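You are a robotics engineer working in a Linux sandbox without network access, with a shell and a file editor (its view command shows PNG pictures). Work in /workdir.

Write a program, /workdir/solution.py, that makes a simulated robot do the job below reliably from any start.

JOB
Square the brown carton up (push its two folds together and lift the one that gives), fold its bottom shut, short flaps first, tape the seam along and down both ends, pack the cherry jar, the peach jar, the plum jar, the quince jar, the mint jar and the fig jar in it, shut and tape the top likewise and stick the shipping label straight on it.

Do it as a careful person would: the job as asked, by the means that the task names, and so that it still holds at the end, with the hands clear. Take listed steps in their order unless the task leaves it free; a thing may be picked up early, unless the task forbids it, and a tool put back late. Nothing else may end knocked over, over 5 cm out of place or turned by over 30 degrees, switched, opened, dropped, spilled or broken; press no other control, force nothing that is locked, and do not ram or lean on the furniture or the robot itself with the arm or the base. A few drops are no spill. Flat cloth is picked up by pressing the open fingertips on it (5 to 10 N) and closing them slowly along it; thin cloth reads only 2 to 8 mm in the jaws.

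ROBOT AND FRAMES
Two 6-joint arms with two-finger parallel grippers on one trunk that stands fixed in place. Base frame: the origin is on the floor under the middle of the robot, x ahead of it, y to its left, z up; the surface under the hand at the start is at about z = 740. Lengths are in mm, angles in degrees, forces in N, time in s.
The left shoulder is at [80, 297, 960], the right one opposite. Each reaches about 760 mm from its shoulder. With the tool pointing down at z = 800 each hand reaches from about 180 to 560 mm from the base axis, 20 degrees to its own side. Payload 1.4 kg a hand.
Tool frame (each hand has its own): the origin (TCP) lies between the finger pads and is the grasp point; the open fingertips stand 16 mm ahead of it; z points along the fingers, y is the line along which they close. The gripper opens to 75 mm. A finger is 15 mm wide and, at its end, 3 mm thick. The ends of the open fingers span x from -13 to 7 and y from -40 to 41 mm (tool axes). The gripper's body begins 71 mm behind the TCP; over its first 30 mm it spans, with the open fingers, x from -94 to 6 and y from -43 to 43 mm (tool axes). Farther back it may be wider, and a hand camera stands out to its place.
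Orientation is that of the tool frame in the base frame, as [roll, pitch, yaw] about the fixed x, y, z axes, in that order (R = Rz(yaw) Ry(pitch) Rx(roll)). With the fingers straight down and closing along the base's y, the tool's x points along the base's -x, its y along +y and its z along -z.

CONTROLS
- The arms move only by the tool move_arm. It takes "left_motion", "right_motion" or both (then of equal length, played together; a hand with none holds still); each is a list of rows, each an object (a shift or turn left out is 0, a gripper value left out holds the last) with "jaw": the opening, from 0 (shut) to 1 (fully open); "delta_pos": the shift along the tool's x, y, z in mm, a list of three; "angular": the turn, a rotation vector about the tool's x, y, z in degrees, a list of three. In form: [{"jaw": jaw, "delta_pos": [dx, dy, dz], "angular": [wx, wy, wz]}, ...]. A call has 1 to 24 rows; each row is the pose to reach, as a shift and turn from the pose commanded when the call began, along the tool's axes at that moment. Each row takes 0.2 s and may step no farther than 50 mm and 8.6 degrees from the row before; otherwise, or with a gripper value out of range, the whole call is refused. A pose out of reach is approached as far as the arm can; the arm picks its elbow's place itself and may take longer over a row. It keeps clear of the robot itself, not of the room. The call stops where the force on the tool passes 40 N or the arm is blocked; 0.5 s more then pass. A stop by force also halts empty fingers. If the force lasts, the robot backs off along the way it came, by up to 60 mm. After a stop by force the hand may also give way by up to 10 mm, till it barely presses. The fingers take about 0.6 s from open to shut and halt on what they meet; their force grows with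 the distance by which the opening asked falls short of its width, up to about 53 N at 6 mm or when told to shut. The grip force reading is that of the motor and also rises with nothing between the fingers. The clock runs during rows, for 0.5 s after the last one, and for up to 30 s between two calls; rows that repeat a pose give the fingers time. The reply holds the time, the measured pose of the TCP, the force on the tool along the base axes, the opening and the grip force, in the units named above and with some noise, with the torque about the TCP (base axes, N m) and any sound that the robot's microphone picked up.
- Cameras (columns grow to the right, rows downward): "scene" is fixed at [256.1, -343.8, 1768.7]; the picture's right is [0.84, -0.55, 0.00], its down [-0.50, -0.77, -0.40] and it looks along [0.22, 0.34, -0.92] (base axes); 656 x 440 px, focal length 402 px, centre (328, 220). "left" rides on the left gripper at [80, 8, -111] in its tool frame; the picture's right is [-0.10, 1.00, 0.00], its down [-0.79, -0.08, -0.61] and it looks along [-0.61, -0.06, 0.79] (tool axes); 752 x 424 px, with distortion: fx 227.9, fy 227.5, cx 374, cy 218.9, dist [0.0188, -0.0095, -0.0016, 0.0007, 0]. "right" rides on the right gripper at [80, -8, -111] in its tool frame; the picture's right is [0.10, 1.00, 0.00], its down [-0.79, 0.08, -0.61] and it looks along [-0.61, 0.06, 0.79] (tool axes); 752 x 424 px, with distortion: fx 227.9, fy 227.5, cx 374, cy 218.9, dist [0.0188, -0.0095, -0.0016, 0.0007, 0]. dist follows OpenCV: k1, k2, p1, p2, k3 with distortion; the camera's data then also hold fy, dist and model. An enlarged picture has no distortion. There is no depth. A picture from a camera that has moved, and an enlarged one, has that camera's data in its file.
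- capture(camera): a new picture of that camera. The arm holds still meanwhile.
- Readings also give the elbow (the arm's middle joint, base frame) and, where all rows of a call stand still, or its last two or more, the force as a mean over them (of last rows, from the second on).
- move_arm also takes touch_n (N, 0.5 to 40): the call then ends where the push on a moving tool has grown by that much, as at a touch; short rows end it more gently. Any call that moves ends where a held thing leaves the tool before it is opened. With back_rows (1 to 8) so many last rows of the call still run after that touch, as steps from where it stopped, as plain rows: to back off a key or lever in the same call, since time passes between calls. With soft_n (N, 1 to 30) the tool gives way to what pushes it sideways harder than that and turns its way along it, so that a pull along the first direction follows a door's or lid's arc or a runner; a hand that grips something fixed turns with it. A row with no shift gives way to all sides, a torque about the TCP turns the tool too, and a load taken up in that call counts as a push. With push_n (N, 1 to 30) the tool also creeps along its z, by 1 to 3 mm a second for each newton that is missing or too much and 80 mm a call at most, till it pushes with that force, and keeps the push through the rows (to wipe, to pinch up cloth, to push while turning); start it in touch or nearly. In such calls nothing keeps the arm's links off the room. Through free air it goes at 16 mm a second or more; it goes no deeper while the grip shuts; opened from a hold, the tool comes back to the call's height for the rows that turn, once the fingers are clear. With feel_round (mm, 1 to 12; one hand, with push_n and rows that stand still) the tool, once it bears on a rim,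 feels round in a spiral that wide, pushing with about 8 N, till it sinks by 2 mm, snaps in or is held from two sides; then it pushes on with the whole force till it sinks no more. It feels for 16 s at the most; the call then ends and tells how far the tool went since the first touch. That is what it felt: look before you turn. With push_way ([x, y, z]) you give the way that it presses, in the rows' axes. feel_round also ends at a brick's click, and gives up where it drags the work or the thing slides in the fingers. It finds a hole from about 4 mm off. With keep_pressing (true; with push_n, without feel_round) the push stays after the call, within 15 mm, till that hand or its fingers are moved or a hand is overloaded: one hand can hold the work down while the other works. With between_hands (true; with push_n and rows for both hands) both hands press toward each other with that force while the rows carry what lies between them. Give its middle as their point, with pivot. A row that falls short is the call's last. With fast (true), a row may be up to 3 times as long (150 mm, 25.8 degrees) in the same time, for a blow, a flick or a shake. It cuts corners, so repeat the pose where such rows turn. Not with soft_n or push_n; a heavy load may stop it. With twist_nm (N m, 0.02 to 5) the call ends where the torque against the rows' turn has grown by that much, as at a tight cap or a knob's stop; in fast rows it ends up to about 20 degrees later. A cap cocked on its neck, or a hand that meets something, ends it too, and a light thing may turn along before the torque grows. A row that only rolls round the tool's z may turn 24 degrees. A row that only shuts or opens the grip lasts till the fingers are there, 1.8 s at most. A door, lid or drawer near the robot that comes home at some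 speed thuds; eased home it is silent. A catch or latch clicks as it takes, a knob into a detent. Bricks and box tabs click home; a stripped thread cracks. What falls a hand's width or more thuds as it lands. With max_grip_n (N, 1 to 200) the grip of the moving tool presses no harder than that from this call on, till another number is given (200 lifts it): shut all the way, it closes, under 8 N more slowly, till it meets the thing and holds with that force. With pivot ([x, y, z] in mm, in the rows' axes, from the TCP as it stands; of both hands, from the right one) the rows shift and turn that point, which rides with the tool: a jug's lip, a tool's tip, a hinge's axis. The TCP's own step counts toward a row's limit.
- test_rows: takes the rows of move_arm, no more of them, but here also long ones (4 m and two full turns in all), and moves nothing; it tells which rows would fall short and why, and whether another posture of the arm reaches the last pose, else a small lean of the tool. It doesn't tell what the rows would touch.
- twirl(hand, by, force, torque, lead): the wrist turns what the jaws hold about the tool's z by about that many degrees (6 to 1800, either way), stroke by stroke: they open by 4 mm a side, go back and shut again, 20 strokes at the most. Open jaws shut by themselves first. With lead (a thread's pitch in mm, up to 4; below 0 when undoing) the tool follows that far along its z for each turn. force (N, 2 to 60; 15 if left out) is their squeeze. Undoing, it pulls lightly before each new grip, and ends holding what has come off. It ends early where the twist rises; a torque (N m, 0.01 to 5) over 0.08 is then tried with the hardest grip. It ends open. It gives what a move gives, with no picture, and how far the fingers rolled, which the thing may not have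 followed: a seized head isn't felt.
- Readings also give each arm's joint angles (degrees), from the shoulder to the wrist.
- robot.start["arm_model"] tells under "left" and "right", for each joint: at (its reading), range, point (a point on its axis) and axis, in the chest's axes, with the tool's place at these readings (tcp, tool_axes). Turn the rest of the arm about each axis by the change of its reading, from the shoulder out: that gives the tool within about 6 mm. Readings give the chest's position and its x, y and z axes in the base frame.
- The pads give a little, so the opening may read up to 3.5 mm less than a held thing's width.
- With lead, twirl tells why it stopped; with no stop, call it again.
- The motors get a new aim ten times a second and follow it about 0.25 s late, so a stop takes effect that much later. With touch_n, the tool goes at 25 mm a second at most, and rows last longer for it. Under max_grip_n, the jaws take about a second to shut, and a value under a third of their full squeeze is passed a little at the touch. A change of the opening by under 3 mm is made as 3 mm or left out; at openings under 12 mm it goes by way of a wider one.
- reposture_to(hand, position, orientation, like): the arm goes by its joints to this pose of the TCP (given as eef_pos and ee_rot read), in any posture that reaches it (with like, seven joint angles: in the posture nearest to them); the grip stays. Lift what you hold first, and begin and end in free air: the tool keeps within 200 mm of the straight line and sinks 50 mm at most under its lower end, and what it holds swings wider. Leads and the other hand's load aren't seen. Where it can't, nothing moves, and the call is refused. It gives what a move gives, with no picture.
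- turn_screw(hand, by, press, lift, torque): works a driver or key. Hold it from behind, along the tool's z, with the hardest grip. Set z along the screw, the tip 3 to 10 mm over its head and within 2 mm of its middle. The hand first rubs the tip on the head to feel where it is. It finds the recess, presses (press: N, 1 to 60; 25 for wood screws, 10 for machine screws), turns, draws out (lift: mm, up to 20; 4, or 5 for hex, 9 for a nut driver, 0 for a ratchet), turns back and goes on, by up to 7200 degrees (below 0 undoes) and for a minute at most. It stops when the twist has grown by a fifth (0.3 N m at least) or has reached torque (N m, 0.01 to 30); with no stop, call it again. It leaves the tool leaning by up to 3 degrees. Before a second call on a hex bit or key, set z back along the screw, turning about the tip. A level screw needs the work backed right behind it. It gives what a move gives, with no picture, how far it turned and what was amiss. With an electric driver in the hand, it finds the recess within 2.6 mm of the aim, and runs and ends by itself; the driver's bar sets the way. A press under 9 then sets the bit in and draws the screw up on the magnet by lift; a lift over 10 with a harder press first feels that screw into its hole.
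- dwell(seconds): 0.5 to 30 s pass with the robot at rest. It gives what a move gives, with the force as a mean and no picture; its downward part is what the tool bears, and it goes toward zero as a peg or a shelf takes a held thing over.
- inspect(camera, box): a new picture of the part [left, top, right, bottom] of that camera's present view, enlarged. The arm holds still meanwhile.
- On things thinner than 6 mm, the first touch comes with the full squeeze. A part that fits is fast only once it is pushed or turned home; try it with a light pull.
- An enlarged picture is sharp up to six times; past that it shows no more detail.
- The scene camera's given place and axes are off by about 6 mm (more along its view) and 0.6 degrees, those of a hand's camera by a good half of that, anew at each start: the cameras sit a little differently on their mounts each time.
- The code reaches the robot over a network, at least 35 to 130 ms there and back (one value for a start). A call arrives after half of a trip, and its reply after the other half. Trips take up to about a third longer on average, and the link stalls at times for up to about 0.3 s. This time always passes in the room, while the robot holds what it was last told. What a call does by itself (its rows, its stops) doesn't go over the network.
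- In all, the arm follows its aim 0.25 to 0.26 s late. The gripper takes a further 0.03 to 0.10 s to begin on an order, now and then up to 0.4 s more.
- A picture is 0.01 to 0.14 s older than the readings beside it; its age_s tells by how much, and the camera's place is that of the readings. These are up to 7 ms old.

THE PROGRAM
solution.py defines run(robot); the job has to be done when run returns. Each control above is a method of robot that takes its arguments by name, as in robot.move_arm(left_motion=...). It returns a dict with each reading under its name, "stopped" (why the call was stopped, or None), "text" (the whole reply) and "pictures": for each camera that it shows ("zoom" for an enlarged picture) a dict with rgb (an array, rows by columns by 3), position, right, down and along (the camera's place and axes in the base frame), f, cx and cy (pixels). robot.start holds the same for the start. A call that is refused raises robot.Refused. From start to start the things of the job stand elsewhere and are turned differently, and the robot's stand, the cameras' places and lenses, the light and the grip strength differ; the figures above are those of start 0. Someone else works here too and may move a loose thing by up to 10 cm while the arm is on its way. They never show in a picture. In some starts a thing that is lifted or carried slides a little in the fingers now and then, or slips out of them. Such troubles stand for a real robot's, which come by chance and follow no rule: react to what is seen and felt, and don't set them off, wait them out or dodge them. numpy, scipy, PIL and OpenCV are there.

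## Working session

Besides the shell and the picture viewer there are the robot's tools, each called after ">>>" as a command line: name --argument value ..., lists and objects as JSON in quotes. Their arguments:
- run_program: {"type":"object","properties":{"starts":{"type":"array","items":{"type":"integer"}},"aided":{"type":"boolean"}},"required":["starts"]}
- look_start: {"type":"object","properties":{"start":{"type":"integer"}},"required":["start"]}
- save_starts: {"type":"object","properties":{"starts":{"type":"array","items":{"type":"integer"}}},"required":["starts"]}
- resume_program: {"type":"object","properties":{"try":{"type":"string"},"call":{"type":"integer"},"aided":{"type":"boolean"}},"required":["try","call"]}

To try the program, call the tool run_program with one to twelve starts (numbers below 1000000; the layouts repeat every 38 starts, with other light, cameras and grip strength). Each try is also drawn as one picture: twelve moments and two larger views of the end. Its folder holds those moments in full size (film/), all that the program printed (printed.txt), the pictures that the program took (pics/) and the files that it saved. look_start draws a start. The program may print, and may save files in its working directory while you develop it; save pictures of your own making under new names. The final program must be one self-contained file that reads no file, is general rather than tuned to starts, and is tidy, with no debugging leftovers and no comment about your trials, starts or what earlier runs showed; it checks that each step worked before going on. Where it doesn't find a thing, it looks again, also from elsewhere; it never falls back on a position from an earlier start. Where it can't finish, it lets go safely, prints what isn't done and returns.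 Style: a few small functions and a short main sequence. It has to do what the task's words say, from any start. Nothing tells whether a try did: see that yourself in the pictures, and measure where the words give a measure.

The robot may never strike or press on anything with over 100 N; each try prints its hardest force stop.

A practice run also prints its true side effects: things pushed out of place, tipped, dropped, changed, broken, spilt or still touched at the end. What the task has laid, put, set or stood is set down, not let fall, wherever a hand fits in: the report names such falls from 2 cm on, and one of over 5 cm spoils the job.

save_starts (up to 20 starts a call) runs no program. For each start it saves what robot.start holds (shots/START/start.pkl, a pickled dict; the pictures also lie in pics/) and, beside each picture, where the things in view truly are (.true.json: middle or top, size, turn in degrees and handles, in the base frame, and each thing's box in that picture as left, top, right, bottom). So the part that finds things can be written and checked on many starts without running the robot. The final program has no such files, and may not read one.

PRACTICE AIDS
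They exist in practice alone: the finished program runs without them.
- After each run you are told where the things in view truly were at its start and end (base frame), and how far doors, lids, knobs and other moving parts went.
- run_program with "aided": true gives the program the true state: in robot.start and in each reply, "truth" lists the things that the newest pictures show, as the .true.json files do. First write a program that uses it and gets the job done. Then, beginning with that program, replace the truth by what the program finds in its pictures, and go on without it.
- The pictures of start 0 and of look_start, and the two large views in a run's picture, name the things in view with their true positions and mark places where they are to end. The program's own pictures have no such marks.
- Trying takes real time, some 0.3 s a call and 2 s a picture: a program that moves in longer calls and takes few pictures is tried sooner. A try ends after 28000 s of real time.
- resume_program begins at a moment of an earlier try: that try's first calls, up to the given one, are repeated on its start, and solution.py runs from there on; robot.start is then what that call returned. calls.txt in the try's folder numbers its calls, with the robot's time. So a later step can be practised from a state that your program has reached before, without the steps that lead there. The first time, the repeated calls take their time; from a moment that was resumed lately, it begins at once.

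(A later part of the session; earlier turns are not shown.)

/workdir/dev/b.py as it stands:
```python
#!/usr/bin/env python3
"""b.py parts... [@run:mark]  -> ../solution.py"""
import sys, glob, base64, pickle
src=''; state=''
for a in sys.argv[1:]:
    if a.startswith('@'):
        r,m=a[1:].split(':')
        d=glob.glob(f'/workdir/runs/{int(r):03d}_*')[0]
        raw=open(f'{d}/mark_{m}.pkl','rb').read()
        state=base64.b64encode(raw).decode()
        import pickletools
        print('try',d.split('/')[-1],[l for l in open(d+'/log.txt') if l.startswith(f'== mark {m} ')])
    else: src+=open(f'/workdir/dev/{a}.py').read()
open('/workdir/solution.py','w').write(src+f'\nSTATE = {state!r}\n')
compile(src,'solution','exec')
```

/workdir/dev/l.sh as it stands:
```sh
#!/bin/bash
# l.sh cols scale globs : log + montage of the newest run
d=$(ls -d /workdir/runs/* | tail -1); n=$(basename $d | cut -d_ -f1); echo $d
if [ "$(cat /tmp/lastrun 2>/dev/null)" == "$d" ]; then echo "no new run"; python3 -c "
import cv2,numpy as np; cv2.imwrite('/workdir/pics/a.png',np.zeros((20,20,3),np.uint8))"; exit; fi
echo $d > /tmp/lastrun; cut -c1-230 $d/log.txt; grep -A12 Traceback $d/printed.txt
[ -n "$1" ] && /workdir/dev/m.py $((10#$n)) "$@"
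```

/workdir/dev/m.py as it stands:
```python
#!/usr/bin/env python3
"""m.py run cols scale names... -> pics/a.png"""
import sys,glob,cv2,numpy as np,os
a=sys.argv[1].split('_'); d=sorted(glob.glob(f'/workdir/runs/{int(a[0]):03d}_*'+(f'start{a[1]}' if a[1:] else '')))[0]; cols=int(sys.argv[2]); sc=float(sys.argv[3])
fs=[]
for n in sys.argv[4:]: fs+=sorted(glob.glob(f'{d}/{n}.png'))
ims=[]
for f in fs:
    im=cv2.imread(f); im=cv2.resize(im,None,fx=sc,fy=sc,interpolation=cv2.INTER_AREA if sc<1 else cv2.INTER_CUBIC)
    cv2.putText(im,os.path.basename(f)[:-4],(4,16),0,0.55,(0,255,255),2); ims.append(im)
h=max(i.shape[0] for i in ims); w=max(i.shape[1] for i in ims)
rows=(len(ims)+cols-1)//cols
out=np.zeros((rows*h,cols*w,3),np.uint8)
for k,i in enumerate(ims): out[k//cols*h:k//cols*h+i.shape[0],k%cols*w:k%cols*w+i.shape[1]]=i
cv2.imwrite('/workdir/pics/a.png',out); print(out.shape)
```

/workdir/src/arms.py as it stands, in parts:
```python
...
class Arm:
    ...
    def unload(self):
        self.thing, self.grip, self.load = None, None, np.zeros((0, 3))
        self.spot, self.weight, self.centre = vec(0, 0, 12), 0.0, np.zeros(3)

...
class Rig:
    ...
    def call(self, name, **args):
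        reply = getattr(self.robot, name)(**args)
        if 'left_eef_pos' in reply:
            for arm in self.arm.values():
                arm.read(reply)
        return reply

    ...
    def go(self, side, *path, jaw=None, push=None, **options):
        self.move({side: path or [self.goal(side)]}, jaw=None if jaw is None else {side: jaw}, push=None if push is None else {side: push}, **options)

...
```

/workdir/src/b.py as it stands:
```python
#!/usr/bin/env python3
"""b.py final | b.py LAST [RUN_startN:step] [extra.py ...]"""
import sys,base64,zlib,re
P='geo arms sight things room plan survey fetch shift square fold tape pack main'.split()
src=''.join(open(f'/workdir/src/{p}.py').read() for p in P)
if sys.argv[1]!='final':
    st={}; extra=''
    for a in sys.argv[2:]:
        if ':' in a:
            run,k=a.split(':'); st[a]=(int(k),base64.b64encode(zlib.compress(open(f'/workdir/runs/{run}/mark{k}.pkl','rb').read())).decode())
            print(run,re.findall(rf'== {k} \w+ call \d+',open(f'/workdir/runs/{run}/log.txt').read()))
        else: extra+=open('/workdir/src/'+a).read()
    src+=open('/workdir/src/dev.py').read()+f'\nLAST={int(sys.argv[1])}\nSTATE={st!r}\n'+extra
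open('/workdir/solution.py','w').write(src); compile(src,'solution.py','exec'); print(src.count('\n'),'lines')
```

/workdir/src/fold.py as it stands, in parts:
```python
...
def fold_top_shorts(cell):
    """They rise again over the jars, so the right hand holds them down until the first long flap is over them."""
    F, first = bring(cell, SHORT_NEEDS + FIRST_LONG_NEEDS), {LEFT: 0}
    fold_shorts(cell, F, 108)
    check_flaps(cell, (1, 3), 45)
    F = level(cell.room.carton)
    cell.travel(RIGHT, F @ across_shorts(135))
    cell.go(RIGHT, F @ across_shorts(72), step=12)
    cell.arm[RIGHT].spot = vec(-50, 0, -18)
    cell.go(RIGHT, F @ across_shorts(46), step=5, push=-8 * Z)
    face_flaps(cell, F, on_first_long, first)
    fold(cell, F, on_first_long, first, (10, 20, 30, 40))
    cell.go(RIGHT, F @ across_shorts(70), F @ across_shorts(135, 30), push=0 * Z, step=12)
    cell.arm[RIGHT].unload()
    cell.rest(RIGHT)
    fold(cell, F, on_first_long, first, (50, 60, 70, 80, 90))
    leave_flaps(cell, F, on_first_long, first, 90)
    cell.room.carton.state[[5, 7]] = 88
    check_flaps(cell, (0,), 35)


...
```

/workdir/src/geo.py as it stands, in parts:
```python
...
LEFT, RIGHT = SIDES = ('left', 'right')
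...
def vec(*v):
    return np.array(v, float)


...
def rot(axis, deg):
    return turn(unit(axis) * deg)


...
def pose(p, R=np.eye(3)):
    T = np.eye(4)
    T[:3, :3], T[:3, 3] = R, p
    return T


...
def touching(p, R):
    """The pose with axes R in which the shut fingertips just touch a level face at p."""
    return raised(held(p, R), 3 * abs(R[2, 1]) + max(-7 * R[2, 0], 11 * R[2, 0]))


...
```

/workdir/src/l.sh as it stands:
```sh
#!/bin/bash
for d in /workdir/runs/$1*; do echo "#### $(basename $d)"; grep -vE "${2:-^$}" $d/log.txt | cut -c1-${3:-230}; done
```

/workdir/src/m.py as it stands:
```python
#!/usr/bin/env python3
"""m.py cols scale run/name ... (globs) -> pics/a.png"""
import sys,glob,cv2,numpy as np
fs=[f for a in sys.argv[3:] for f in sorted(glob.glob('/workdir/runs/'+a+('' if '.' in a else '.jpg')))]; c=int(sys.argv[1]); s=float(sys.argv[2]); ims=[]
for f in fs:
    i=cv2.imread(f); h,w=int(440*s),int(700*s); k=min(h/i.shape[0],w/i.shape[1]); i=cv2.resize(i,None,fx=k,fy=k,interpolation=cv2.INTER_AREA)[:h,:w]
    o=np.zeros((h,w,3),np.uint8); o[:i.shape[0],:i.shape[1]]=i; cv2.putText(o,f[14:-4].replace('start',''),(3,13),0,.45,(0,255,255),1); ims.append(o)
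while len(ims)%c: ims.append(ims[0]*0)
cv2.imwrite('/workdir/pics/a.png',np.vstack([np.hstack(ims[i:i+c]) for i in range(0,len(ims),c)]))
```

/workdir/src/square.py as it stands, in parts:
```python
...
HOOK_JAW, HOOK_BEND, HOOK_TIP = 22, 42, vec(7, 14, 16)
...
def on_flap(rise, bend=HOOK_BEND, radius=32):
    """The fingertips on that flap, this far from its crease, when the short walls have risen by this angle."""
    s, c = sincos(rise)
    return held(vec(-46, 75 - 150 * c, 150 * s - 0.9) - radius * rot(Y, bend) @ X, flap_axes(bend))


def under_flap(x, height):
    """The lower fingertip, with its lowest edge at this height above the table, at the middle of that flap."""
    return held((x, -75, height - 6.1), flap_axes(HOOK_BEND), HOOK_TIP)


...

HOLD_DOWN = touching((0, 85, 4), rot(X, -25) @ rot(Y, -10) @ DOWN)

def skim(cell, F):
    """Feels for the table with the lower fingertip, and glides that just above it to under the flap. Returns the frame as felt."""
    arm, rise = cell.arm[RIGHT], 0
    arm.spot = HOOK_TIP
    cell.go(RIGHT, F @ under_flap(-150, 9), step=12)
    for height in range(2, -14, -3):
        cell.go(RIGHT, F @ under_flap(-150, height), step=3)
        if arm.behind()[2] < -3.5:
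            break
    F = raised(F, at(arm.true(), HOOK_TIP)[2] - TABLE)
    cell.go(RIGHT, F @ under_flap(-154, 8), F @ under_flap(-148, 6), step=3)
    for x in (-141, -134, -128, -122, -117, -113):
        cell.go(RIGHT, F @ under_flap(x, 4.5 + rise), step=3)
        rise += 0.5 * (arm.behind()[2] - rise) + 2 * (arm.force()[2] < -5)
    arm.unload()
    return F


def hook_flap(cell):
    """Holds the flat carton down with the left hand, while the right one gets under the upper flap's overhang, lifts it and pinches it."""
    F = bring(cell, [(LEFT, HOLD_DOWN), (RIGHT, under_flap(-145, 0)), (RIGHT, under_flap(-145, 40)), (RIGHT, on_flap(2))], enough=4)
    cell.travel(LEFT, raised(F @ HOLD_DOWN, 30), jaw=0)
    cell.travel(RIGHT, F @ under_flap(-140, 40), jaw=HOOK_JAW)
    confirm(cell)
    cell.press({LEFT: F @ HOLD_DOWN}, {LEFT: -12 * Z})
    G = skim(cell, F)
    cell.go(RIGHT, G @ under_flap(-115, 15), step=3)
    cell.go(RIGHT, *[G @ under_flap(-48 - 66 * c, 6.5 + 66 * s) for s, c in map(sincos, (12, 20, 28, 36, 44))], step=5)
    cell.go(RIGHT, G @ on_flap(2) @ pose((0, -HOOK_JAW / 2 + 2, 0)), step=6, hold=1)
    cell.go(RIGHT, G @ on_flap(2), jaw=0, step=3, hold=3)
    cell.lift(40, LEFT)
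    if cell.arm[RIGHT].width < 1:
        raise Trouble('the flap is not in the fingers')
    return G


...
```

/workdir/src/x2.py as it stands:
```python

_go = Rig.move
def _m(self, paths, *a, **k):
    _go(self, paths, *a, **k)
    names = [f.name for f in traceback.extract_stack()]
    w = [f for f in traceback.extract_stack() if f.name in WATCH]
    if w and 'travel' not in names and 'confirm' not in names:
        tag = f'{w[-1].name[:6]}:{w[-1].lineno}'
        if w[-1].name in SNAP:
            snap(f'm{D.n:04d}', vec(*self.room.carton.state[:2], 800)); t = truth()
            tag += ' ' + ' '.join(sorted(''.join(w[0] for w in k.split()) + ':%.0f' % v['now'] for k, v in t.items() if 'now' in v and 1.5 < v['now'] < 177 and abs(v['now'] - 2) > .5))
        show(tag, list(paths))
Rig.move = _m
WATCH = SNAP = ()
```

```bash
cd /workdir/src; cat ../dev/s2.py | head -70; sed -i "s/and 1.5 < v\['now'\] < 177 and abs(v\['now'\] - 2) > .5/and 1.0 < abs(v['now']) < 177 and abs(v['now'] - 2) > .5/" x2.py; ls ../runs/019*; cat ../runs/019*/log.txt | cut -c1-200 | head -40
```

```text
L, R = SIDES
def held(p, Rm, local=(0, 0, 16)):
    return pose(np.asarray(p, float) - Rm @ vec(*local), Rm)
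def sc(deg):
    return np.sin(np.radians(deg)), np.cos(np.radians(deg))
def lying(C):
    return C @ pose((0, 0, 78.5), np.column_stack([Y, Z, X]))
def rested(B):
    corners = at(B, [(i * 113, j * 78.5, k * 121.3) for i in (-1, 1) for j in (-1, 1) for k in (-1, 1)])
    return moved(B, (0, 0, TABLE - corners[:, 2].min()))

def square(g, C, shift, goal):
    """C: frame on the table under the front wall's middle, x along the tube toward its top, y toward the left fold."""
    E = 42
    skew = lambda e: rot(Y, e) @ rot(Z, 22) @ frame(X, -Y)
    Rr = skew(E)
    way = lambda *v: C[:3, :3] @ vec(*v)
    def stop(y, z, t=32): return C @ held((-15, y, z), rot(X, -t) @ DOWN)
    def hook(x, z, jaw=22): return C @ held((x, -150, z), Rr, (7, jaw / 2, 16))
    def flap(th, dy=0, e=E):
        s, c = sc(th)
        return C @ held(vec(-46, dy - 150 * c, 5.3 + 150 * s) + rot(Y, e) @ vec(-48, 0, 0), skew(e))
    hold = lambda z: C @ held((0, 20, z), rot(X, -25) @ rot(Y, -10) @ DOWN)
    g.move({L: hold(120), R: hook(-135, 120)}, jaw={L: 0, R: 22})
    g.move({L: hold(10), R: hook(-135, 3.5)}, push={L: (0, 0, -5)}, step=20); g.go(L, push=(0, 0, -15)); show(g)
    g.go(R, hook(-114, 3.5), step=5); show(g, 'at'); snap(g, 'a0', R)
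    g.go(R, hook(-114, 17), hook(-100, 26), hook(-88, 34), step=4); show(g, 'in'); snap(g, 'a1', R)
    g.go(R, flap(2), jaw=0, step=3, hold=2); show(g, 'pinch'); snap(g, 'a2'); angles(g)
    mark(g, 'pinch')
    g.go(L, hold(40), stop(119, 30), stop(119, 0), push=(0, 0, 0), step=15); g.go(L, push=(0, 0, -8))
    g.go(R, flap(2, 6), push=way(0, 6, 0), step=3)
    g.go(R, *[flap(a, 6) for a in range(5, 31, 3)]); show(g, 30); snap(g, 'a3'); angles(g)
    g.go(R, *[flap(a, 6) for a in range(35, 91, 5)], push=way(0, 3, 0)); show(g, 90); snap(g, 'a4'); angles(g)
    g.move({L: [stop(119, 5), stop(113 + shift, 5)], R: [flap(90, 6), flap(90, shift)]}, push={L: way(0, -3, 0)}, step=12); show(g, 'over'); snap(g, 'a5'); angles(g)
    g.go(R, flap(95, shift), push=way(0, 2, -8), step=4)
    g.go(L, stop(143 + shift, 10), stop(240 + shift, 160), stop(270 + shift, 190), push=(0, 0, 0)); snap(g, 'a6'); angles(g)
    g.go(R, *[flap(a, shift) for a in range(100, 151, 5)], push=(0, 0, -5)); show(g, 150); snap(g, 'a7'); angles(g)
    g.go(R, *[flap(a, shift) for a in range(145, 89, -5)], push=(0, 0, 0)); show(g, 90); truebox(g, 'a8')
    mark(g, 'square')
    B0 = lying(C @ pose((0, shift, 0)))
    grip = lambda e: inv(B0) @ flap(90, shift, e)
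    def stage(s, yaw, e):
        return rested(pose(B0[:3, 3] + s * (goal[:3, 3] - B0[:3, 3]), rot(Z, yaw) @ rot(C[:3, 1], 90 * s) @ B0[:3, :3])) @ grip(e)
    g.go(R, *[stage(s, 0, E - (E + 12) * s) for s in np.linspace(.1, 1, 10)], step=15); show(g, 'up'); truebox(g, 'a9')
    g.go(R, *[moved(stage(1, -110 * s, -12 + 12 * s), (0, 0, 3)) for s in np.linspace(.1, 1, 10)], stage(1, -110, 3), step=15); truebox(g, 'b0')
    g.grip(R, 30); g.shift(R, (0, 0, 50))
a0.pkl
a0.png
a1.pkl
a1.png
a2.pkl
a2.png
a3.pkl
a3.png
a4.pkl
a4.png
a5.pkl
a5.png
a6.pkl
a6.png
a7.pkl
a7.png
a8.pkl
a8.png
a9.pkl
a9.png
b0.pkl
b0.png
b1.pkl
b1.png
calls.txt
film
film.png
log.txt
mark_pinch.pkl
mark_square.pkl
mark_stand.pkl
pics
printed.txt
solution.py
   >> ["right hand out of reach, approached as far as the arm can: row 6 (row 6: the arm would meet the robot's body; short by 10.0 mm and 0.0 degrees)"]
[3 8s] | l [427 136 762] off [-10 -0 -2] r[-1 3 1] P[2 -3 -17] w0.0 | r [300 -39 774] off [1 2 2] r[1 -0 0] P[0 -0 -1] w21.6
[4 9s] at | l [428 136 762] off [-9 -0 -2] r[-1 3 1] P[2 -3 -17] w0.0 | r [319 -33 765] off [-1 6 2] r[0 -1 2] P[11 4 -9] w21.3
[6 13s] in | l [436 133 763] off [-1 -3 -2] r[-2 1 1] P[1 -1 -15] w0.0 | r [334 -42 778] off [-13 -2 -16] r[-2 4 2] P[4 0 2] w21.8
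[8 14s] pinch | l [439 133 763] off [2 -4 -2] r[-2 0 1] P[0 -0 -13] w0.0 | r [339 -46 784] off [-8 -1 -9] r[-3 2 3] P[6 2 -0] w4.2
       bbf:-18 bw:178 fbf:0 lbf:0 ltf:0 lw:2 rbf:-0 [('bro', [451.0, 108.0, 742.0], -85.0, 0)]
== mark pinch call 9
[13 22s] 30 | l [427 240 752] off [2 2 -1] r[-1 -1 -0] P[-0 -2 -9] w0.0 | r [348 -11 867] off [0 10 6] r[2 -2 1] P[1 3 -3] w2.5
       bbf:-11 bw:178 fbf:0 lbf:0 ltf:-1 lw:2 rbf:-0 [('bro', [457.0, 133.0, 792.0], -89.0, 24)]
[15 25s] 90 | l [428 242 752] off [3 4 -1] r[-1 -2 -1] P[-0 -4 -12] w0.0 | r [350 104 951] off [3 -6 13] r[0 -4 -3] P[6 8 -10] w3.4
       bbf:-7 bw:105 fbf:0 lbf:0 ltf:-1 lw:75 rbf:-1 [('bro', [449.0, 129.0, 762.0], -95.0, 12)]
[17 28s] over | l [427 135 756] off [2 4 -2] r[1 -1 0] P[1 -4 -1] w0.0 | r [354 12 952] off [7 8 14] r[2 -4 0] P[2 4 -6] w3.4
       bbf:-8 bw:96 fbf:0 lbf:0 ltf:-1 lw:84 rbf:-1 [('bro', [454.0, 22.0, 762.0], -92.0, 11)]
   >> ['stopped in row 8 (right hand): the held thing left the tool; the commanded pose is now the measured one']
       bbf:0 bw:154 fbf:0 lbf:0 ltf:-1 lw:26 rbf:0 [('bro', [488.0, 109.0, 742.0], -77.0, 0)]
[22 35s] 150 | l [420 250 902] off [0 0 0] r[0 0 0] P[0 -0 -0] w0.0 | r [341 136 859] off [-6 3 -3] r[0 1 0] P[3 1 -4] w0.0
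       bbf:0 bw:154 fbf:0 lbf:0 ltf:-1 lw:26 rbf:0 [('bro', [488.0, 109.0, 742.0], -77.0, 0)]
[24 38s] 90 | l [420 250 903] off [0 0 0] r[0 0 0] P[0 -0 -0] w0.0 | r [348 10 944] off [1 6 7] r[2 -1 1] P[3 1 -3] w0.0
       bbf:0 bw:154 fbf:0 lbf:0 ltf:-1 lw:26 rbf:0 [('bro', [488.0, 109.0, 742.0], -77.0, 0)]
       box [500.1  44.5 763.4] x [-14.  91.  38.] z [ 96.  22. -18.]
== mark square call 25
[26 42s] up | l [420 250 903] off [0 0 0] r[0 0 0] P[0 -0 -0] w0.0 | r [452 -52 973] off [-2 4 4] r[2 -1 0] P[-0 -1 -2] w0.0
       bbf:0 bw:154 lbf:0 ltf:-1 lw:26 rbf:0 rw:26 [('bro', [488.0, 109.0, 742.0], -77.0, 0)]
       box [504.3  37.6 768.9] x [-24.  94.  23.] z [97. 25.  1.]
       bbf:0 bw:154 fbf:0 lbf:0 ltf:-1 lw:26 rbf:0 [('bro', [488.0, 109.0, 742.0], -77.0, 0)]
       box [500.1  44.5 763.4] x [-14.  91.  38.] z [ 96.  22. -18.]
       bbf:0 bw:154 fbf:0 lbf:0 ltf:-1 lw:26 rbf:0 [('bro', [488.0, 109.0, 742.0], -77.0, 0)]
       box [500.1  44.5 763.4] x [-14.  91.  38.] z [ 96.  22. -18.]
== mark stand call 33
```

```bash
cd /workdir/src; ./e <<'E'
sub('square.py','''    cell.go(RIGHT, G @ under_flap(-115, 15), step=3)
    cell.go(RIGHT, *[G @ under_flap(-48 - 66 * c, 6.5 + 66 * s) for s, c in map(sincos, (12, 20, 28, 36, 44))], step=5)
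''','''    for s, c in map(sincos, (4, 8, 12, 20, 28, 36, 44)):
        cell.go(RIGHT, G @ under_flap(-48 - 66 * c, 6.5 + 66 * s), push=G[:3, :3] @ vec(3 * c + 2 * s, 0, 2 * c - 3 * s), step=3)
''')
sub('square.py',"(-141, -134, -128, -122, -117, -113)","(-141, -134, -128, -122, -116)")
sub('square.py','''    arm.unload()
    return F''','    return F')
sub('square.py','''    cell.go(RIGHT, G @ on_flap(2), jaw=0, step=3, hold=3)
''','''    cell.arm[RIGHT].unload()
    cell.go(RIGHT, G @ on_flap(2), jaw=0, push=0 * Z, step=3, hold=3)
''')
sub('x2.py',"        if w[-1].name in SNAP:","""        if w[-1].name in HAND and list(paths) == [RIGHT]:
            cv2.imwrite(f'h{D.n:04d}.jpg', self.call('inspect', camera='right', box=[290, 130, 480, 260])['pictures']['zoom']['rgb'][:, :, ::-1])
        if w[-1].name in SNAP:""")
sub('x2.py','WATCH = SNAP = ()','WATCH = SNAP = HAND = ()')
open('w.py','w').write("TRIES=1; WATCH=('skim','hook_flap','open_tube','stand_up','drag'); SNAP=WATCH[1:4]; HAND=WATCH[:2]\n")
E
./b.py 3 062_start9:3 x2.py w.py
```

```text
062_start9 ['== 3 square_up call 106']
1877 lines
```

>>> resume_program --try "062_start9" --call 106 --aided true

```text
start 9: the program ran to its end; ended at 278 s after 59 calls; force stops 0; side effects: none; picture: runs/066_start9/film.png
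truly, at the start (base frame, mm): brown carton middle [508.0, 115.0, 742.0], turned -87.0 degrees; cherry jar middle [434.0, 298.0, 770.0], turned 159.0 degrees; brown carton inside top [468.0, 113.0, 818.0], turned -87.0 degrees; peach jar middle [330.0, 244.0, 770.0], turned -130.0 degrees; plum jar middle [525.0, 525.0, 770.0], turned -178.0 degrees; quince jar middle [695.0, 195.0, 770.0], turned 15.0 degrees; mint jar middle [350.0, 395.0, 770.0], turned -92.0 degrees; fig jar middle [594.0, 511.0, 770.0], turned -88.0 degrees; shipping label middle [552.0, -402.0, 815.0], turned -97.0 degrees; brown carton back bottom flap middle [433.0, -39.0, 751.0], turned to 0.0 degrees (shut 90.0, open 0.0); brown carton right bottom flap middle [439.0, -74.0, 744.0], turned to -0.0 degrees (shut 90.0, open 0.0); brown carton front bottom flap middle [424.0, 110.0, 742.0], turned to 0.0 degrees (shut 90.0, open 0.0); brown carton left bottom flap middle [426.0, 146.0, 748.0], turned to 0.0 degrees (shut 90.0, open 0.0); brown carton back wall middle [516.0, -35.0, 751.0], turned to 178.0 degrees (shut 90.0, open 0.0); brown carton left wall middle [506.0, 150.0, 748.0], turned to 2.0 degrees (shut 90.0, open 0.0); brown carton back top flap middle [600.0, -30.0, 751.0], turned to 0.0 degrees (shut 90.0, open 0.0)
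truly, at the end (base frame, mm): brown carton middle [513.0, 114.0, 742.0], turned -84.0 degrees; cherry jar middle [425.0, 338.0, 770.0], turned -133.0 degrees; brown carton inside top [474.0, 110.0, 818.0], turned -84.0 degrees; peach jar middle [470.0, 398.0, 770.0], turned -29.0 degrees; plum jar middle [350.0, 504.0, 770.0], turned 100.0 degrees; quince jar middle [407.0, 552.0, 770.0], turned 137.0 degrees; mint jar middle [350.0, 395.0, 770.0], turned -92.0 degrees; fig jar middle [457.0, 472.0, 770.0], turned -39.0 degrees; shipping label middle [552.0, -402.0, 815.0], turned -97.0 degrees; brown carton back bottom flap middle [446.0, -44.0, 752.0], turned to -2.0 degrees (shut 90.0, open 0.0); brown carton right bottom flap middle [454.0, -79.0, 744.0], turned to -0.0 degrees (shut 90.0, open 0.0); brown carton left wall middle [509.0, 149.0, 748.0], turned to 2.0 degrees (shut 90.0, open 0.0); brown carton left bottom flap middle [430.0, 140.0, 748.0], turned to 0.0 degrees (shut 90.0, open 0.0); brown carton back wall middle [529.0, -35.0, 751.0], turned to 178.0 degrees (shut 90.0, open 0.0); brown carton front bottom flap middle [430.0, 105.0, 742.0], turned to 0.0 degrees (shut 90.0, open 0.0); brown carton left top flap middle [589.0, 158.0, 749.0], turned to -0.5 degrees (shut 90.0, open 0.0)
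truly, parts that move: brown carton back bottom flap turns from 90 (shut) to 0 (open) degrees: 0 at the start, -17.6 to 0 on the way, -2 at the end; brown carton right bottom flap turns from 90 (shut) to 0 (open) degrees: -0 at the start, -0.1 to -0 on the way, -0 at the end; brown carton front bottom flap turns from 90 (shut) to 0 (open) degrees: 0 at the start, 0 to 0 on the way, 0 at the end; brown carton left bottom flap turns from 90 (shut) to 0 (open) degrees: 0 at the start, 0 to 0 on the way, 0 at the end; brown carton back wall turns from 90 (shut) to 0 (open) degrees: 178 at the start, 178 to 178 on the way, 178 at the end; brown carton left wall turns from 90 (shut) to 0 (open) degrees: 2 at the start, 2 to 2 on the way, 2 at the end; brown carton back top flap turns from 90 (shut) to 0 (open) degrees: 0 at the start, 0 to 0 on the way, 0 at the end; brown carton left top flap turns from 90 (shut) to 0 (open) degrees: 0 at the start, -0.5 to 0 on the way, -0.5 at the end
```

```bash
cd /workdir/src; ./l.sh 066; ls ../runs/066*
```

```text
#### 066_start9
== 3 square_up call 106 t 0
 at [512 44 3] ease 18
 [112] hook_f:1362 | l [507 128 758] off [1 -3 1] P[1 -2 -3] w0.0
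 [114] hook_f:1362 | l [507 125 754] off [0 -6 -2] P[0 -0 -11] w0.0
 [116] skim:1343 | r [365 -43 747] off [-1 -3 -2] P[0 0 1] w22.0
 [118] skim:1345 | r [368 -44 743] off [1 -4 1] P[1 1 -1] w22.0
 [120] skim:1345 | r [368 -43 743] off [1 -3 4] P[8 3 -7] w22.0
 [122] skim:1349 | r [368 -41 747] off [-1 -1 -2] P[5 2 -5] w22.0
 [124] skim:1351 | r [374 -40 746] off [-2 -1 -2] P[7 2 -8] w22.0
 [126] skim:1351 | r [382 -38 747] off [-1 0 -3] P[-2 -0 1] w22.0
 [128] skim:1351 | r [388 -38 749] off [-1 0 -1] P[2 1 -4] w22.0
 [130] skim:1351 | r [394 -38 748] off [-1 0 -2] P[5 1 -6] w22.0
 [132] skim:1351 | r [397 -38 747] off [-3 -0 -5] P[4 1 -5] w22.0
 [135] hook_f:1365 bbf:-3 | r [399 -40 750] off [-4 -2 -5] P[3 1 2] w22.0
 [138] hook_f:1365 bbf:-5 | r [399 -40 753] off [-4 -2 -6] P[2 0 3] w22.4
 [141] hook_f:1365 bbf:-9 | r [400 -40 756] off [-4 -2 -7] P[0 0 4] w22.4
 [144] hook_f:1365 bbf:-14 | r [401 -40 765] off [-6 -3 -7] P[4 1 1] w22.4
 [147] hook_f:1365 bbf:-15 | r [403 -43 770] off [-8 -5 -10] P[2 1 3] w22.4
 [150] hook_f:1365 bbf:-18 | r [406 -43 775] off [-9 -6 -13] P[-0 0 6] w22.4
 [153] hook_f:1365 bbf:-2 | r [423 -35 796] off [2 2 1] P[-2 -1 3] w22.0
 [156] hook_f:1366 bbf:-2 | r [452 -39 776] off [6 3 6] P[4 2 -3] w22.0
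 [159] hook_f:1368 bbf:-2 | r [443 -37 778] off [-1 -0 0] P[3 1 -2] w0.0
 [161] hook_f:1369 bbf:-2 | l [514 125 756] off [8 -5 -0] P[-1 0 -1] w0.0
 [163] hook_f:1369 bbf:-2 | l [508 126 798] off [1 -4 2] P[-1 2 2] w0.0
TROUBLE 1 the flap is not in the fingers hook_flap:1371 < square_up:1422
 [163] | l [508 126 798] off [1 -4 2] P[-1 2 2] w0.0 | r [443 -37 778] off [-1 -0 0] P[3 1 -2] w0.0
 [164] tr1 est [512 44 3 178 0 0 0 0] bbf:-2 bw:178 fbf:0 lbf:0 ltf:-0 lw:2 rbf:-0
FAILED Trouble('square_up') attempt:1749
 [164] | l [508 126 798] off [1 -4 2] P[-1 2 2] w0.0 | r [443 -37 778] off [-1 -0 0] P[3 1 -2] w0.0
 [165] fail est [512 44 3 178 0 0 0 0] bbf:-2 bw:178 fbf:0 lbf:0 ltf:-0 lw:2 rbf:-0
calls.txt
fail.jpg
film
film.png
h0115.jpg
h0117.jpg
h0119.jpg
h0121.jpg
h0123.jpg
h0125.jpg
h0127.jpg
h0129.jpg
h0131.jpg
h0133.jpg
h0136.jpg
h0139.jpg
h0142.jpg
h0145.jpg
h0148.jpg
h0151.jpg
h0154.jpg
h0157.jpg
log.txt
m0111.jpg
m0113.jpg
m0134.jpg
m0137.jpg
m0140.jpg
m0143.jpg
m0146.jpg
m0149.jpg
m0152.jpg
m0155.jpg
m0158.jpg
m0160.jpg
m0162.jpg
mark3.pkl
mark99.pkl
pics
printed.txt
solution.py
tr1.jpg
v1_0.jpg
v1_1.jpg
```

```bash
cd /workdir/src; cat m.py; ./m.py 4 0.5 '066*/h0119' '066*/h0131' '066*/h0133' '066*/h0139' '066*/h0142' '066*/h0145' '066*/h0148' '066*/h0151'
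```

```text
#!/usr/bin/env python3
"""m.py cols scale run/name ... (globs) -> pics/a.png"""
import sys,glob,cv2,numpy as np
fs=[f for a in sys.argv[3:] for f in sorted(glob.glob('/workdir/runs/'+a+('' if '.' in a else '.jpg')))]; c=int(sys.argv[1]); s=float(sys.argv[2]); ims=[]
for f in fs:
    i=cv2.imread(f); h,w=int(440*s),int(700*s); k=min(h/i.shape[0],w/i.shape[1]); i=cv2.resize(i,None,fx=k,fy=k,interpolation=cv2.INTER_AREA)[:h,:w]
    o=np.zeros((h,w,3),np.uint8); o[:i.shape[0],:i.shape[1]]=i; cv2.putText(o,f[14:-4].replace('start',''),(3,13),0,.45,(0,255,255),1); ims.append(o)
while len(ims)%c: ims.append(ims[0]*0)
cv2.imwrite('/workdir/pics/a.png',np.vstack([np.hstack(ims[i:i+c]) for i in range(0,len(ims),c)]))
```

View /workdir/pics/a.png

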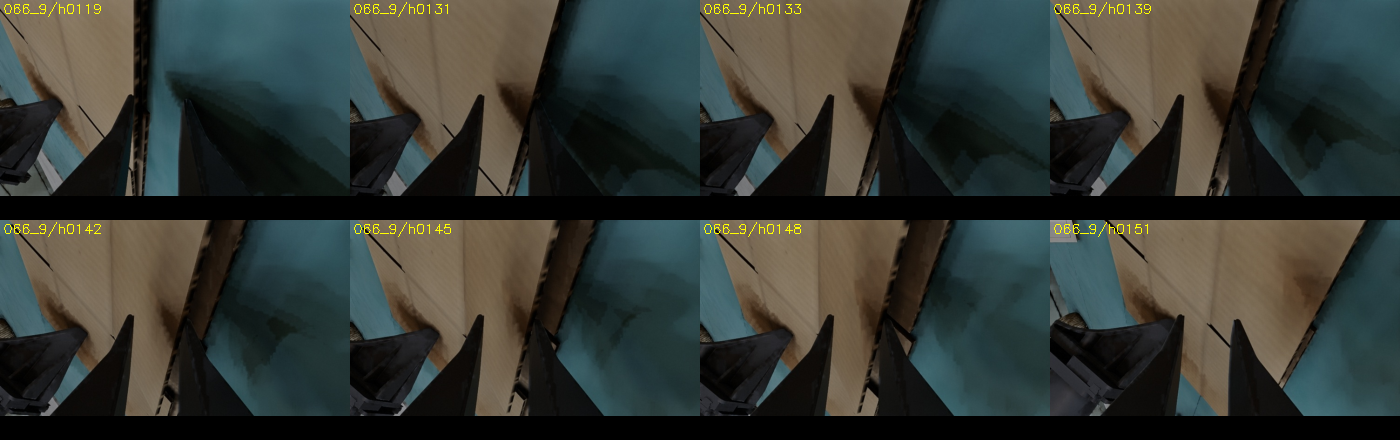

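```bash
cd /workdir/src; ./e <<'E'
sub('square.py','''    for s, c in map(sincos, (4, 8, 12, 20, 28, 36, 44)):
        cell.go(RIGHT, G @ under_flap(-48 - 66 * c, 6.5 + 66 * s), push=G[:3, :3] @ vec(3 * c + 2 * s, 0, 2 * c - 3 * s), step=3)
''','''    for bend, radius in ((4, 68), (9, 68), (16, 68), (24, 68), (32, 67), (40, 64), (47, 58), (47, 48), (47, 38)):
        spring, R = min(bend / 2.5, 6), rot(Y, bend)
        x, _, height = vec(-48, 0, 6.5) - radius * R @ X
        cell.go(RIGHT, G @ under_flap(x, height), push=G[:3, :3] @ R @ (2 + spring, 0, spring), step=3)
''')
sub('square.py',"touching((0, 85, 4), rot(X, -25)","touching((20, 10, 6), rot(X, -30)")
sub('square.py',"{LEFT: -12 * Z})","{LEFT: -24 * Z - 3 * F[:3, 0]})")
sub('square.py',"""    cell.go(RIGHT, G @ on_flap(2) @ pose((0, -HOOK_JAW / 2 + 2, 0)), step=6, hold=1)
""","")
E
./b.py 3 062_start9:3 x2.py w.py
```

```text
062_start9 ['== 3 square_up call 106']
1878 lines
```

>>> resume_program --try "062_start9" --call 106 --aided true

```text
start 9: the program ran to its end; ended at 356 s after 102 calls; force stops 0; side effects: none; picture: runs/067_start9/film.png
truly, at the start (base frame, mm): brown carton middle [508.0, 115.0, 742.0], turned -87.0 degrees; cherry jar middle [434.0, 298.0, 770.0], turned 159.0 degrees; brown carton inside top [468.0, 113.0, 818.0], turned -87.0 degrees; peach jar middle [330.0, 244.0, 770.0], turned -130.0 degrees; plum jar middle [525.0, 525.0, 770.0], turned -178.0 degrees; quince jar middle [695.0, 195.0, 770.0], turned 15.0 degrees; mint jar middle [350.0, 395.0, 770.0], turned -92.0 degrees; fig jar middle [594.0, 511.0, 770.0], turned -88.0 degrees; shipping label middle [552.0, -402.0, 815.0], turned -97.0 degrees; brown carton back bottom flap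 middle [433.0, -39.0, 751.0], turned to 0.0 degrees (shut 90.0, open 0.0); brown carton right bottom flap middle [439.0, -74.0, 744.0], turned to -0.0 degrees (shut 90.0, open 0.0); brown carton front bottom flap middle [424.0, 110.0, 742.0], turned to 0.0 degrees (shut 90.0, open 0.0); brown carton left bottom flap middle [426.0, 146.0, 748.0], turned to 0.0 degrees (shut 90.0, open 0.0); brown carton back wall middle [516.0, -35.0, 751.0], turned to 178.0 degrees (shut 90.0, open 0.0); brown carton left wall middle [506.0, 150.0, 748.0], turned to 2.0 degrees (shut 90.0, open 0.0); brown carton back top flap middle [600.0, -30.0, 751.0], turned to 0.0 degrees (shut 90.0, open 0.0)
truly, at the end (base frame, mm): brown carton middle [434.0, -104.0, 742.0], turned -45.0 degrees; cherry jar middle [425.0, 338.0, 770.0], turned -133.0 degrees; brown carton inside top [406.0, -132.0, 818.0], turned -45.0 degrees; peach jar middle [470.0, 398.0, 770.0], turned -29.0 degrees; plum jar middle [350.0, 504.0, 770.0], turned 100.0 degrees; quince jar middle [407.0, 552.0, 770.0], turned 137.0 degrees; mint jar middle [350.0, 395.0, 770.0], turned -92.0 degrees; fig jar middle [457.0, 472.0, 770.0], turned -39.0 degrees; shipping label middle [552.0, -402.0, 815.0], turned -97.0 degrees; brown carton back bottom flap middle [445.0, -230.0, 873.0], turned to -19.7 degrees (shut 90.0, open 0.0); brown carton left bottom flap middle [334.0, -117.0, 802.0], turned to 0.9 degrees (shut 90.0, open 0.0); brown carton back wall middle [503.0, -172.0, 860.0], turned to 130.2 degrees (shut 90.0, open 0.0); brown carton left wall middle [389.0, -60.0, 802.0], turned to 49.8 degrees (shut 90.0, open 0.0); brown carton right bottom flap middle [491.0, -274.0, 800.0], turned to -0.1 degrees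 (shut 90.0, open 0.0); brown carton front bottom flap middle [375.0, -164.0, 743.0], turned to 1.2 degrees (shut 90.0, open 0.0); brown carton back top flap middle [562.0, -113.0, 861.0], turned to -1.0 degrees (shut 90.0, open 0.0)
truly, parts that move: brown carton back bottom flap turns from 90 (shut) to 0 (open) degrees: 0 at the start, -41.3 to 0 on the way, -19.7 at the end; brown carton right bottom flap turns from 90 (shut) to 0 (open) degrees: -0 at the start, -0.1 to -0 on the way, -0.1 at the end; brown carton front bottom flap turns from 90 (shut) to 0 (open) degrees: 0 at the start, -0.1 to 1.2 on the way, 1.2 at the end; brown carton left bottom flap turns from 90 (shut) to 0 (open) degrees: 0 at the start, 0 to 1.3 on the way, 0.9 at the end; brown carton back wall turns from 90 (shut) to 0 (open) degrees: 178 at the start, 45 to 178 on the way, 130.2 at the end; brown carton left wall turns from 90 (shut) to 0 (open) degrees: 2 at the start, 2 to 135 on the way, 49.8 at the end; brown carton back top flap turns from 90 (shut) to 0 (open) degrees: 0 at the start, -1.7 to 0 on the way, -1 at the end; brown carton left top flap turns from 90 (shut) to 0 (open) degrees: 0 at the start, -1.2 to 0 on the way, -1 at the end
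```

```bash
cd /workdir/src; ./l.sh 067
```

```text
#### 067_start9
== 3 square_up call 106 t 0
 at [512 44 3] ease 18
 [112] hook_f:1362 | l [530 54 760] off [-1 -3 2] P[1 -2 -3] w0.0
 [114] hook_f:1362 | l [526 54 750] off [-5 -3 -8] P[-3 1 -21] w0.0
 [116] skim:1343 | r [366 -43 747] off [-1 -3 -2] P[-0 0 2] w22.0
 [118] skim:1345 | r [368 -44 743] off [1 -4 1] P[2 1 -2] w22.0
 [120] skim:1345 | r [368 -43 743] off [1 -3 4] P[8 3 -8] w22.0
 [122] skim:1349 | r [369 -41 748] off [-0 -1 -1] P[3 1 -4] w22.0
 [124] skim:1351 | r [375 -40 747] off [-1 -0 -1] P[6 2 -6] w22.0
 [126] skim:1351 | r [382 -39 747] off [-1 0 -3] P[-1 0 0] w22.0
 [128] skim:1351 | r [388 -39 749] off [-1 -0 -2] P[3 1 -4] w22.0
 [130] skim:1351 | r [394 -38 748] off [-1 -0 -2] P[4 1 -5] w22.0
 [132] skim:1351 | r [397 -39 747] off [-4 -1 -5] P[4 1 -4] w22.0
 [135] hook_f:1367 bbf:-3 | r [396 -39 750] off [-5 -1 -5] P[6 1 -1] w22.4
 [138] hook_f:1367 bbf:-6 | r [397 -39 755] off [-5 -1 -6] P[5 1 3] w22.4
 [141] hook_f:1367 bbf:-13 | r [400 -39 763] off [-4 -1 -5] P[6 1 6] w22.8
 [144] hook_f:1367 bbf:-22 | r [404 -40 774] off [-2 -2 -3] P[8 1 3] w22.8
 [147] hook_f:1367 bbf:-27 | r [409 -40 780] off [-3 -3 -5] P[8 1 2] w22.8
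 [150] hook_f:1367 bbf:-37 | r [420 -39 788] off [-0 -2 -3] P[2 -0 6] w22.4
 [153] hook_f:1367 bbf:-41 | r [427 -39 787] off [-2 -3 -6] P[8 1 -1] w22.4
 [156] hook_f:1367 bbf:-41 | r [434 -38 781] off [-2 -2 -4] P[11 3 -2] w22.4
 [159] hook_f:1367 bbf:-40 | r [441 -37 774] off [-2 -2 -3] P[13 3 -3] w22.4
 [162] hook_f:1369 bbf:-40 | r [444 -36 782] off [-1 1 4] P[14 5 -12] w2.4
 [164] hook_f:1370 bbf:-40 | l [539 51 757] off [8 -5 -1] P[-1 1 -0] w0.0
 [166] hook_f:1370 bbf:-39 | l [531 54 798] off [-0 -3 -0] P[-1 2 3] w0.0
 [169] open_t:1383 bbf:-38 | r [442 -109 786] off [5 7 8] P[0 -0 -0] w2.4
 [172] open_t:1387 bbf:-38 | l [446 155 750] off [1 -1 1] P[0 -2 -3] w0.0
 [174] open_t:1387 bbf:-38 | l [446 156 745] off [1 -0 -4] P[0 -1 -6] w0.0
 [176] open_t:1389 bbf:-37 | r [443 -95 790] off [5 16 13] P[3 2 -5] w2.4
 [178] open_t:1390 bbf:-23 bw:173 lw:7 | r [438 -89 846] off [0 3 1] P[-6 1 4] w2.4
 [180] open_t:1391 bbf:-37 bw:76 lbf:1 ltf:-1 lw:104 | r [448 69 930] off [10 -10 13] P[0 6 -8] w2.4
 [182] open_t:1392 bbf:-38 bw:62 lbf:1 ltf:-1 lw:118 | r [446 79 919] off [8 -11 5] P[-3 3 -8] w2.8
 [184] open_t:1393 bbf:-40 bw:57 lbf:1 lw:123 | l [447 290 856] off [2 4 -2] P[-1 2 2] w0.0
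 [186] open_t:1394 bbf:-40 bw:56 lbf:1 lw:124 | l [279 231 1068] off [-1 2 0] P[1 -0 -4] w0.0
 [188] open_t:1395 bbf:-32 bw:45 lbf:1 lw:135 | r [457 148 875] off [20 -22 28] P[4 10 -17] w2.8
 [190] open_t:1396 bbf:-38 bw:76 lbf:1 lw:104 | r [446 39 933] off [8 -0 11] P[-1 2 -2] w2.4
 [193] stand_:1416 bbf:-32 btf:-2 bw:160 lbf:1 rw:20 | r [471 -173 947] off [7 8 4] P[-2 -1 -1] w2.4
 [195] stand_:1418 bbf:-21 btf:-1 bw:143 rtf:1 rw:37 | r [462 -176 943] off [-2 6 0] P[-0 -1 -0] w29.7
 [197] stand_:1419 bbf:-20 bw:130 lw:50 rtf:1 | r [470 -175 1014] off [6 6 1] P[-1 -1 -3] w29.7
TROUBLE 1 the carton was not found see_carton:1022 < square_up:1424
 [206] | l [275 227 1068] off [-4 -2 -0] P[-1 -0 -0] w0.0 | r [279 -229 1067] off [-1 -0 -1] P[-1 1 1] w0.0
 [207] tr1 est [390 -160 -105 90 60 28 4 28] true [470 -141 794] az -127 up -0.06 bbf:-20 btf:-1 bw:130 fbf:1 lbf:1 lw:50 rbf:-0
FAILED Trouble('square_up') attempt:1750
 [207] | l [275 227 1068] off [-4 -2 -0] P[-1 -0 -0] w0.0 | r [279 -229 1067] off [-1 -0 -1] P[-1 1 1] w0.0
 [208] fail est [390 -160 -105 90 60 28 4 28] true [470 -141 794] az -127 up -0.06 bbf:-20 btf:-1 bw:130 fbf:1 lbf:1 lw:50 rbf:-0
```

```bash
cd /workdir/src; ./m.py 4 0.5 '067*/m017[5-9]' '067*/m018[1379]' '067*/m019[246]' '067*/tr1'; cat ../dev/s1.py | head -60; cat ../dev/s4.py | head -40
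```

```text
L, R = SIDES
def held(p, Rm, local=(0, 0, 16)):
    return pose(np.asarray(p, float) - Rm @ vec(*local), Rm)
def sc(deg):
    return np.sin(np.radians(deg)), np.cos(np.radians(deg))

def square(g, x0, yl, yl2):
    RL = lambda t: rot(X,-t)@rot(Y,-5)@DOWN
    RR = lambda t: rot(X,t)@rot(Y,-20)@DOWN
    def stop(y, z=744, t=34): return held((x0, y, z), RL(t))
    def hook(y, z, t): return held((x0, y, z), RR(t), (0, -22.5, 16))
    def corner(th, y, t, deep):
        s, c = sc(th)
        return hook(y-220-150*c-3*s, 743+(150+8)*s-deep, t)
    def both(l, r, f, down, **o): return g.move({L:l, R:r}, push={L:(0,-f*.6,-down),R:(0,f,0)}, **o)
    def shove(y, z, t): return held((x0, y, z), RR(t))
    def arc(th, t, deep):
        s, c = sc(th)
        return shove(yl+6-220-150*c-3*s-4, 743+150*s-deep, t)
    g.move({L: stop(yl+9, 860, 32), R: shove(yl-380, 860, 5)}, jaw={L:0,R:0})
    g.move({L: stop(yl+9, 741, 32), R: shove(yl-380, 742, 5)}, step=15); show(g)
    l0 = stop(yl+9, 740, 32)
    both(l0, shove(yl-368, 742, 5), 8, 10, step=3); show(g,'in')
    both(l0, shove(yl-365, 790, 5), 10, 10, step=8); show(g,'lift')
    both([l0]*3, [shove(yl-362, 792, 8)]*3, 25, 15); show(g,'load'); snap(g,'a0'); angles(g)
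    both(l0, shove(yl-360, 796, 20), 25, 15, swing=3); show(g,'pop'); snap(g,'a0'); angles(g)
    both(l0, shove(yl-358, 800, 30), 25, 15, swing=3); show(g,'pop'); snap(g,'a1'); angles(g)
    both(l0, [arc(a, 30, 3) for a in (26,30,35,40)], 6, 8); show(g,40); snap(g,'a2'); angles(g)
    both(l0, [arc(a, 30, 3+(a-40)*.2) for a in range(45,86,5)], 3, 6); show(g,85); snap(g,'a2b'); angles(g)
    both(l0, [arc(a, 30, 3+(a-40)*.2) for a in range(75,24,-10)]+[moved(arc(25,25,0),(0,-20,0)), moved(arc(25,20,0),(0,-20,40))], 0, 3); show(g,25); snap(g,'a2c'); angles(g)
    g.go(R, moved(corner(25, yl+6, 24, 0),(0,-20,35)), jaw=45)
    g.go(R, moved(corner(25, yl+6, 24, 0),(0,-20,-10)), corner(25, yl+6, 24, 8)); show(g,'V')
    both([stop(yl+9, 740, 32)], [corner(30+10*k, yl+6, 24, 8+k) for k in range(0,7)], 3, 0, step=12); show(g,90); snap(g,'a2d'); angles(g)
    both([stop(yl+9, 745, 34), stop(yl2+3, 745, 34)], [corner(90, yl+6, 24, 14), corner(90, yl2, 24, 14)], 3, 0, step=12); show(g,90); snap(g,'a3'); angles(g)
    mark(g,'d0')
    def press(th, t):
        s, c = sc(th)
        return held((x0, yl2-220-150*c+42, 746+150*s), RR(t), (0, 24, 16))
    g.go(R, press(93, 20), push=(0,2,-10), step=5); show(g,'press'); snap(g,'a4'); angles(g)
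    g.go(L, moved(g.goal(L),(0,30,5)), stop(yl2+130, 900), stop(yl2+160, 960), push=(0,0,0)); snap(g,'a5'); angles(g)
    g.go(R, *[press(a, 20-(a-90)*.4) for a in range(95,151,5)], step=8); show(g,150); snap(g,'a6'); angles(g)
    mark(g,'d60')
    g.go(R, *[press(a, 20-(a-90)*.4) for a in range(145,99,-5)], step=8, push=(0,0,-6)); show(g,100); snap(g,'a7'); angles(g)
    g.go(R, press(92, 19), moved(press(90, 19),(0,0,10)),  moved(press(90, 19),(0,-10,60)), step=8, push=(0,0,0))
L, R = SIDES
HALF = vec(113.5, 78.5, 121.3)
def held(p, Rm, local=(0, 0, 16)):
    return pose(np.asarray(p, float) - Rm @ vec(*local), Rm)
def sc(deg):
    return np.sin(np.radians(deg)), np.cos(np.radians(deg))
def rested(B, half=HALF):
    return moved(B, (0, 0, TABLE - B[2, 3] + np.abs(B[2, :3]) @ half))
def stand(g, B, end, yaw, skew=45):
    def grip(e, back=0):
        F = pose((0, 76.5, -46), rot(X, e))
        Rm = rot(Y, skew) @ frame(Z, -X)
        return F @ pose(vec(-20, 0, -42) - back * Rm[:, 2], Rm)
    g.move({R: [moved(B @ grip(40, 60), (0, 0, 30)), moved(B @ grip(28, 65), (0, 0, -25))]}, jaw={R: 75}); show(g)
    g.go(R, moved(B @ grip(25), (0, 0, -8)), step=12); g.go(R, B @ grip(25), jaw=0, hold=3); show(g, 'pinch'); snap(g, 'p0'); angles(g)
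    def stage(s, yaw, e):
        return rested(pose(B[:3, 3] + s * (end - B[:3, 3]), rot(Z, yaw) @ rot(B[:3, 0], 90 * s) @ B[:3, :3])) @ grip(e)
    g.go(R, *[stage(s, 0, 25 - 25 * s) for s in np.linspace(.1, .5, 5)], step=15); show(g, 'half'); snap(g, 'p1'); angles(g)
    g.go(R, *[stage(s, 0, 25 - 25 * s) for s in np.linspace(.6, 1, 5)], step=15); show(g, 'up'); truebox(g, 'p2')
    g.go(R, *[moved(stage(1, yaw * s, 0), (0, 0, 3)) for s in np.linspace(.1, 1, 10)], stage(1, yaw, 0), step=15); show(g); truebox(g, 'p3')
    g.grip(R, 30); g.shift(R, -60 * g.goal(R)[:3, 2])

SG = {L: 1, R: -1}
def ready(s): return held((330, 190 * SG[s], 1040), frame((.55, -.25 * SG[s], -.8), -X))
def carry(g, W, W2, axis_side):
    """pinch the long flap on the given side of W and take the box to W2"""
    def grip(up): return held((0, 76.5 * axis_side, 121 - 30 + up), frame((np.sin(np.radians(35)) * -axis_side * 0 + .45, 0, -.9), -X), (0, 0, 0))
    G = lambda up: held((0, -76.5, 88 + up), frame((.6, 0, -.8), -X), (0, 0, 0))
    g.go(R, W @ G(70), jaw=40); g.go(R, W @ G(0), step=15); g.grip(R, 0); show(g, 'pinch')
    g.go(R, *[moved(between(W, W2, s), (0, 0, 4)) @ G(0) for s in np.linspace(0, 1, 8)], W2 @ G(0), step=15)
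    g.grip(R, 30); g.shift(R, (0, 0, 65))
def longs(g, W, u=-10):
    def tipat(s, ang, off=0, r=57):
        si, co = sc(ang)
        p = (u, SG[s] * (75 - r * si + (3.5 + off) * co), 46 + r * co + (3.5 + off) * si)
        return W @ held(p, rot(X, -SG[s] * np.interp(ang, (0, 90), (28, 32))) @ rot(Y, -12) @ DOWN, (0, 0, 16))
    def both(angs, F=0, **k):
        si, co = sc(angs[-1])
        g.move({s: [tipat(s, a, **k) for a in angs] for s in SIDES}, step=10, push={s: W[:3, :3] @ vec(0, -SG[s] * co, -si) * F for s in SIDES})
    g.move({s: [moved(tipat(s, 0, off=25), (0, 0, 50)), tipat(s, 0, off=15)] for s in SIDES}, jaw={L: 0, R: 0}); show(g)
```

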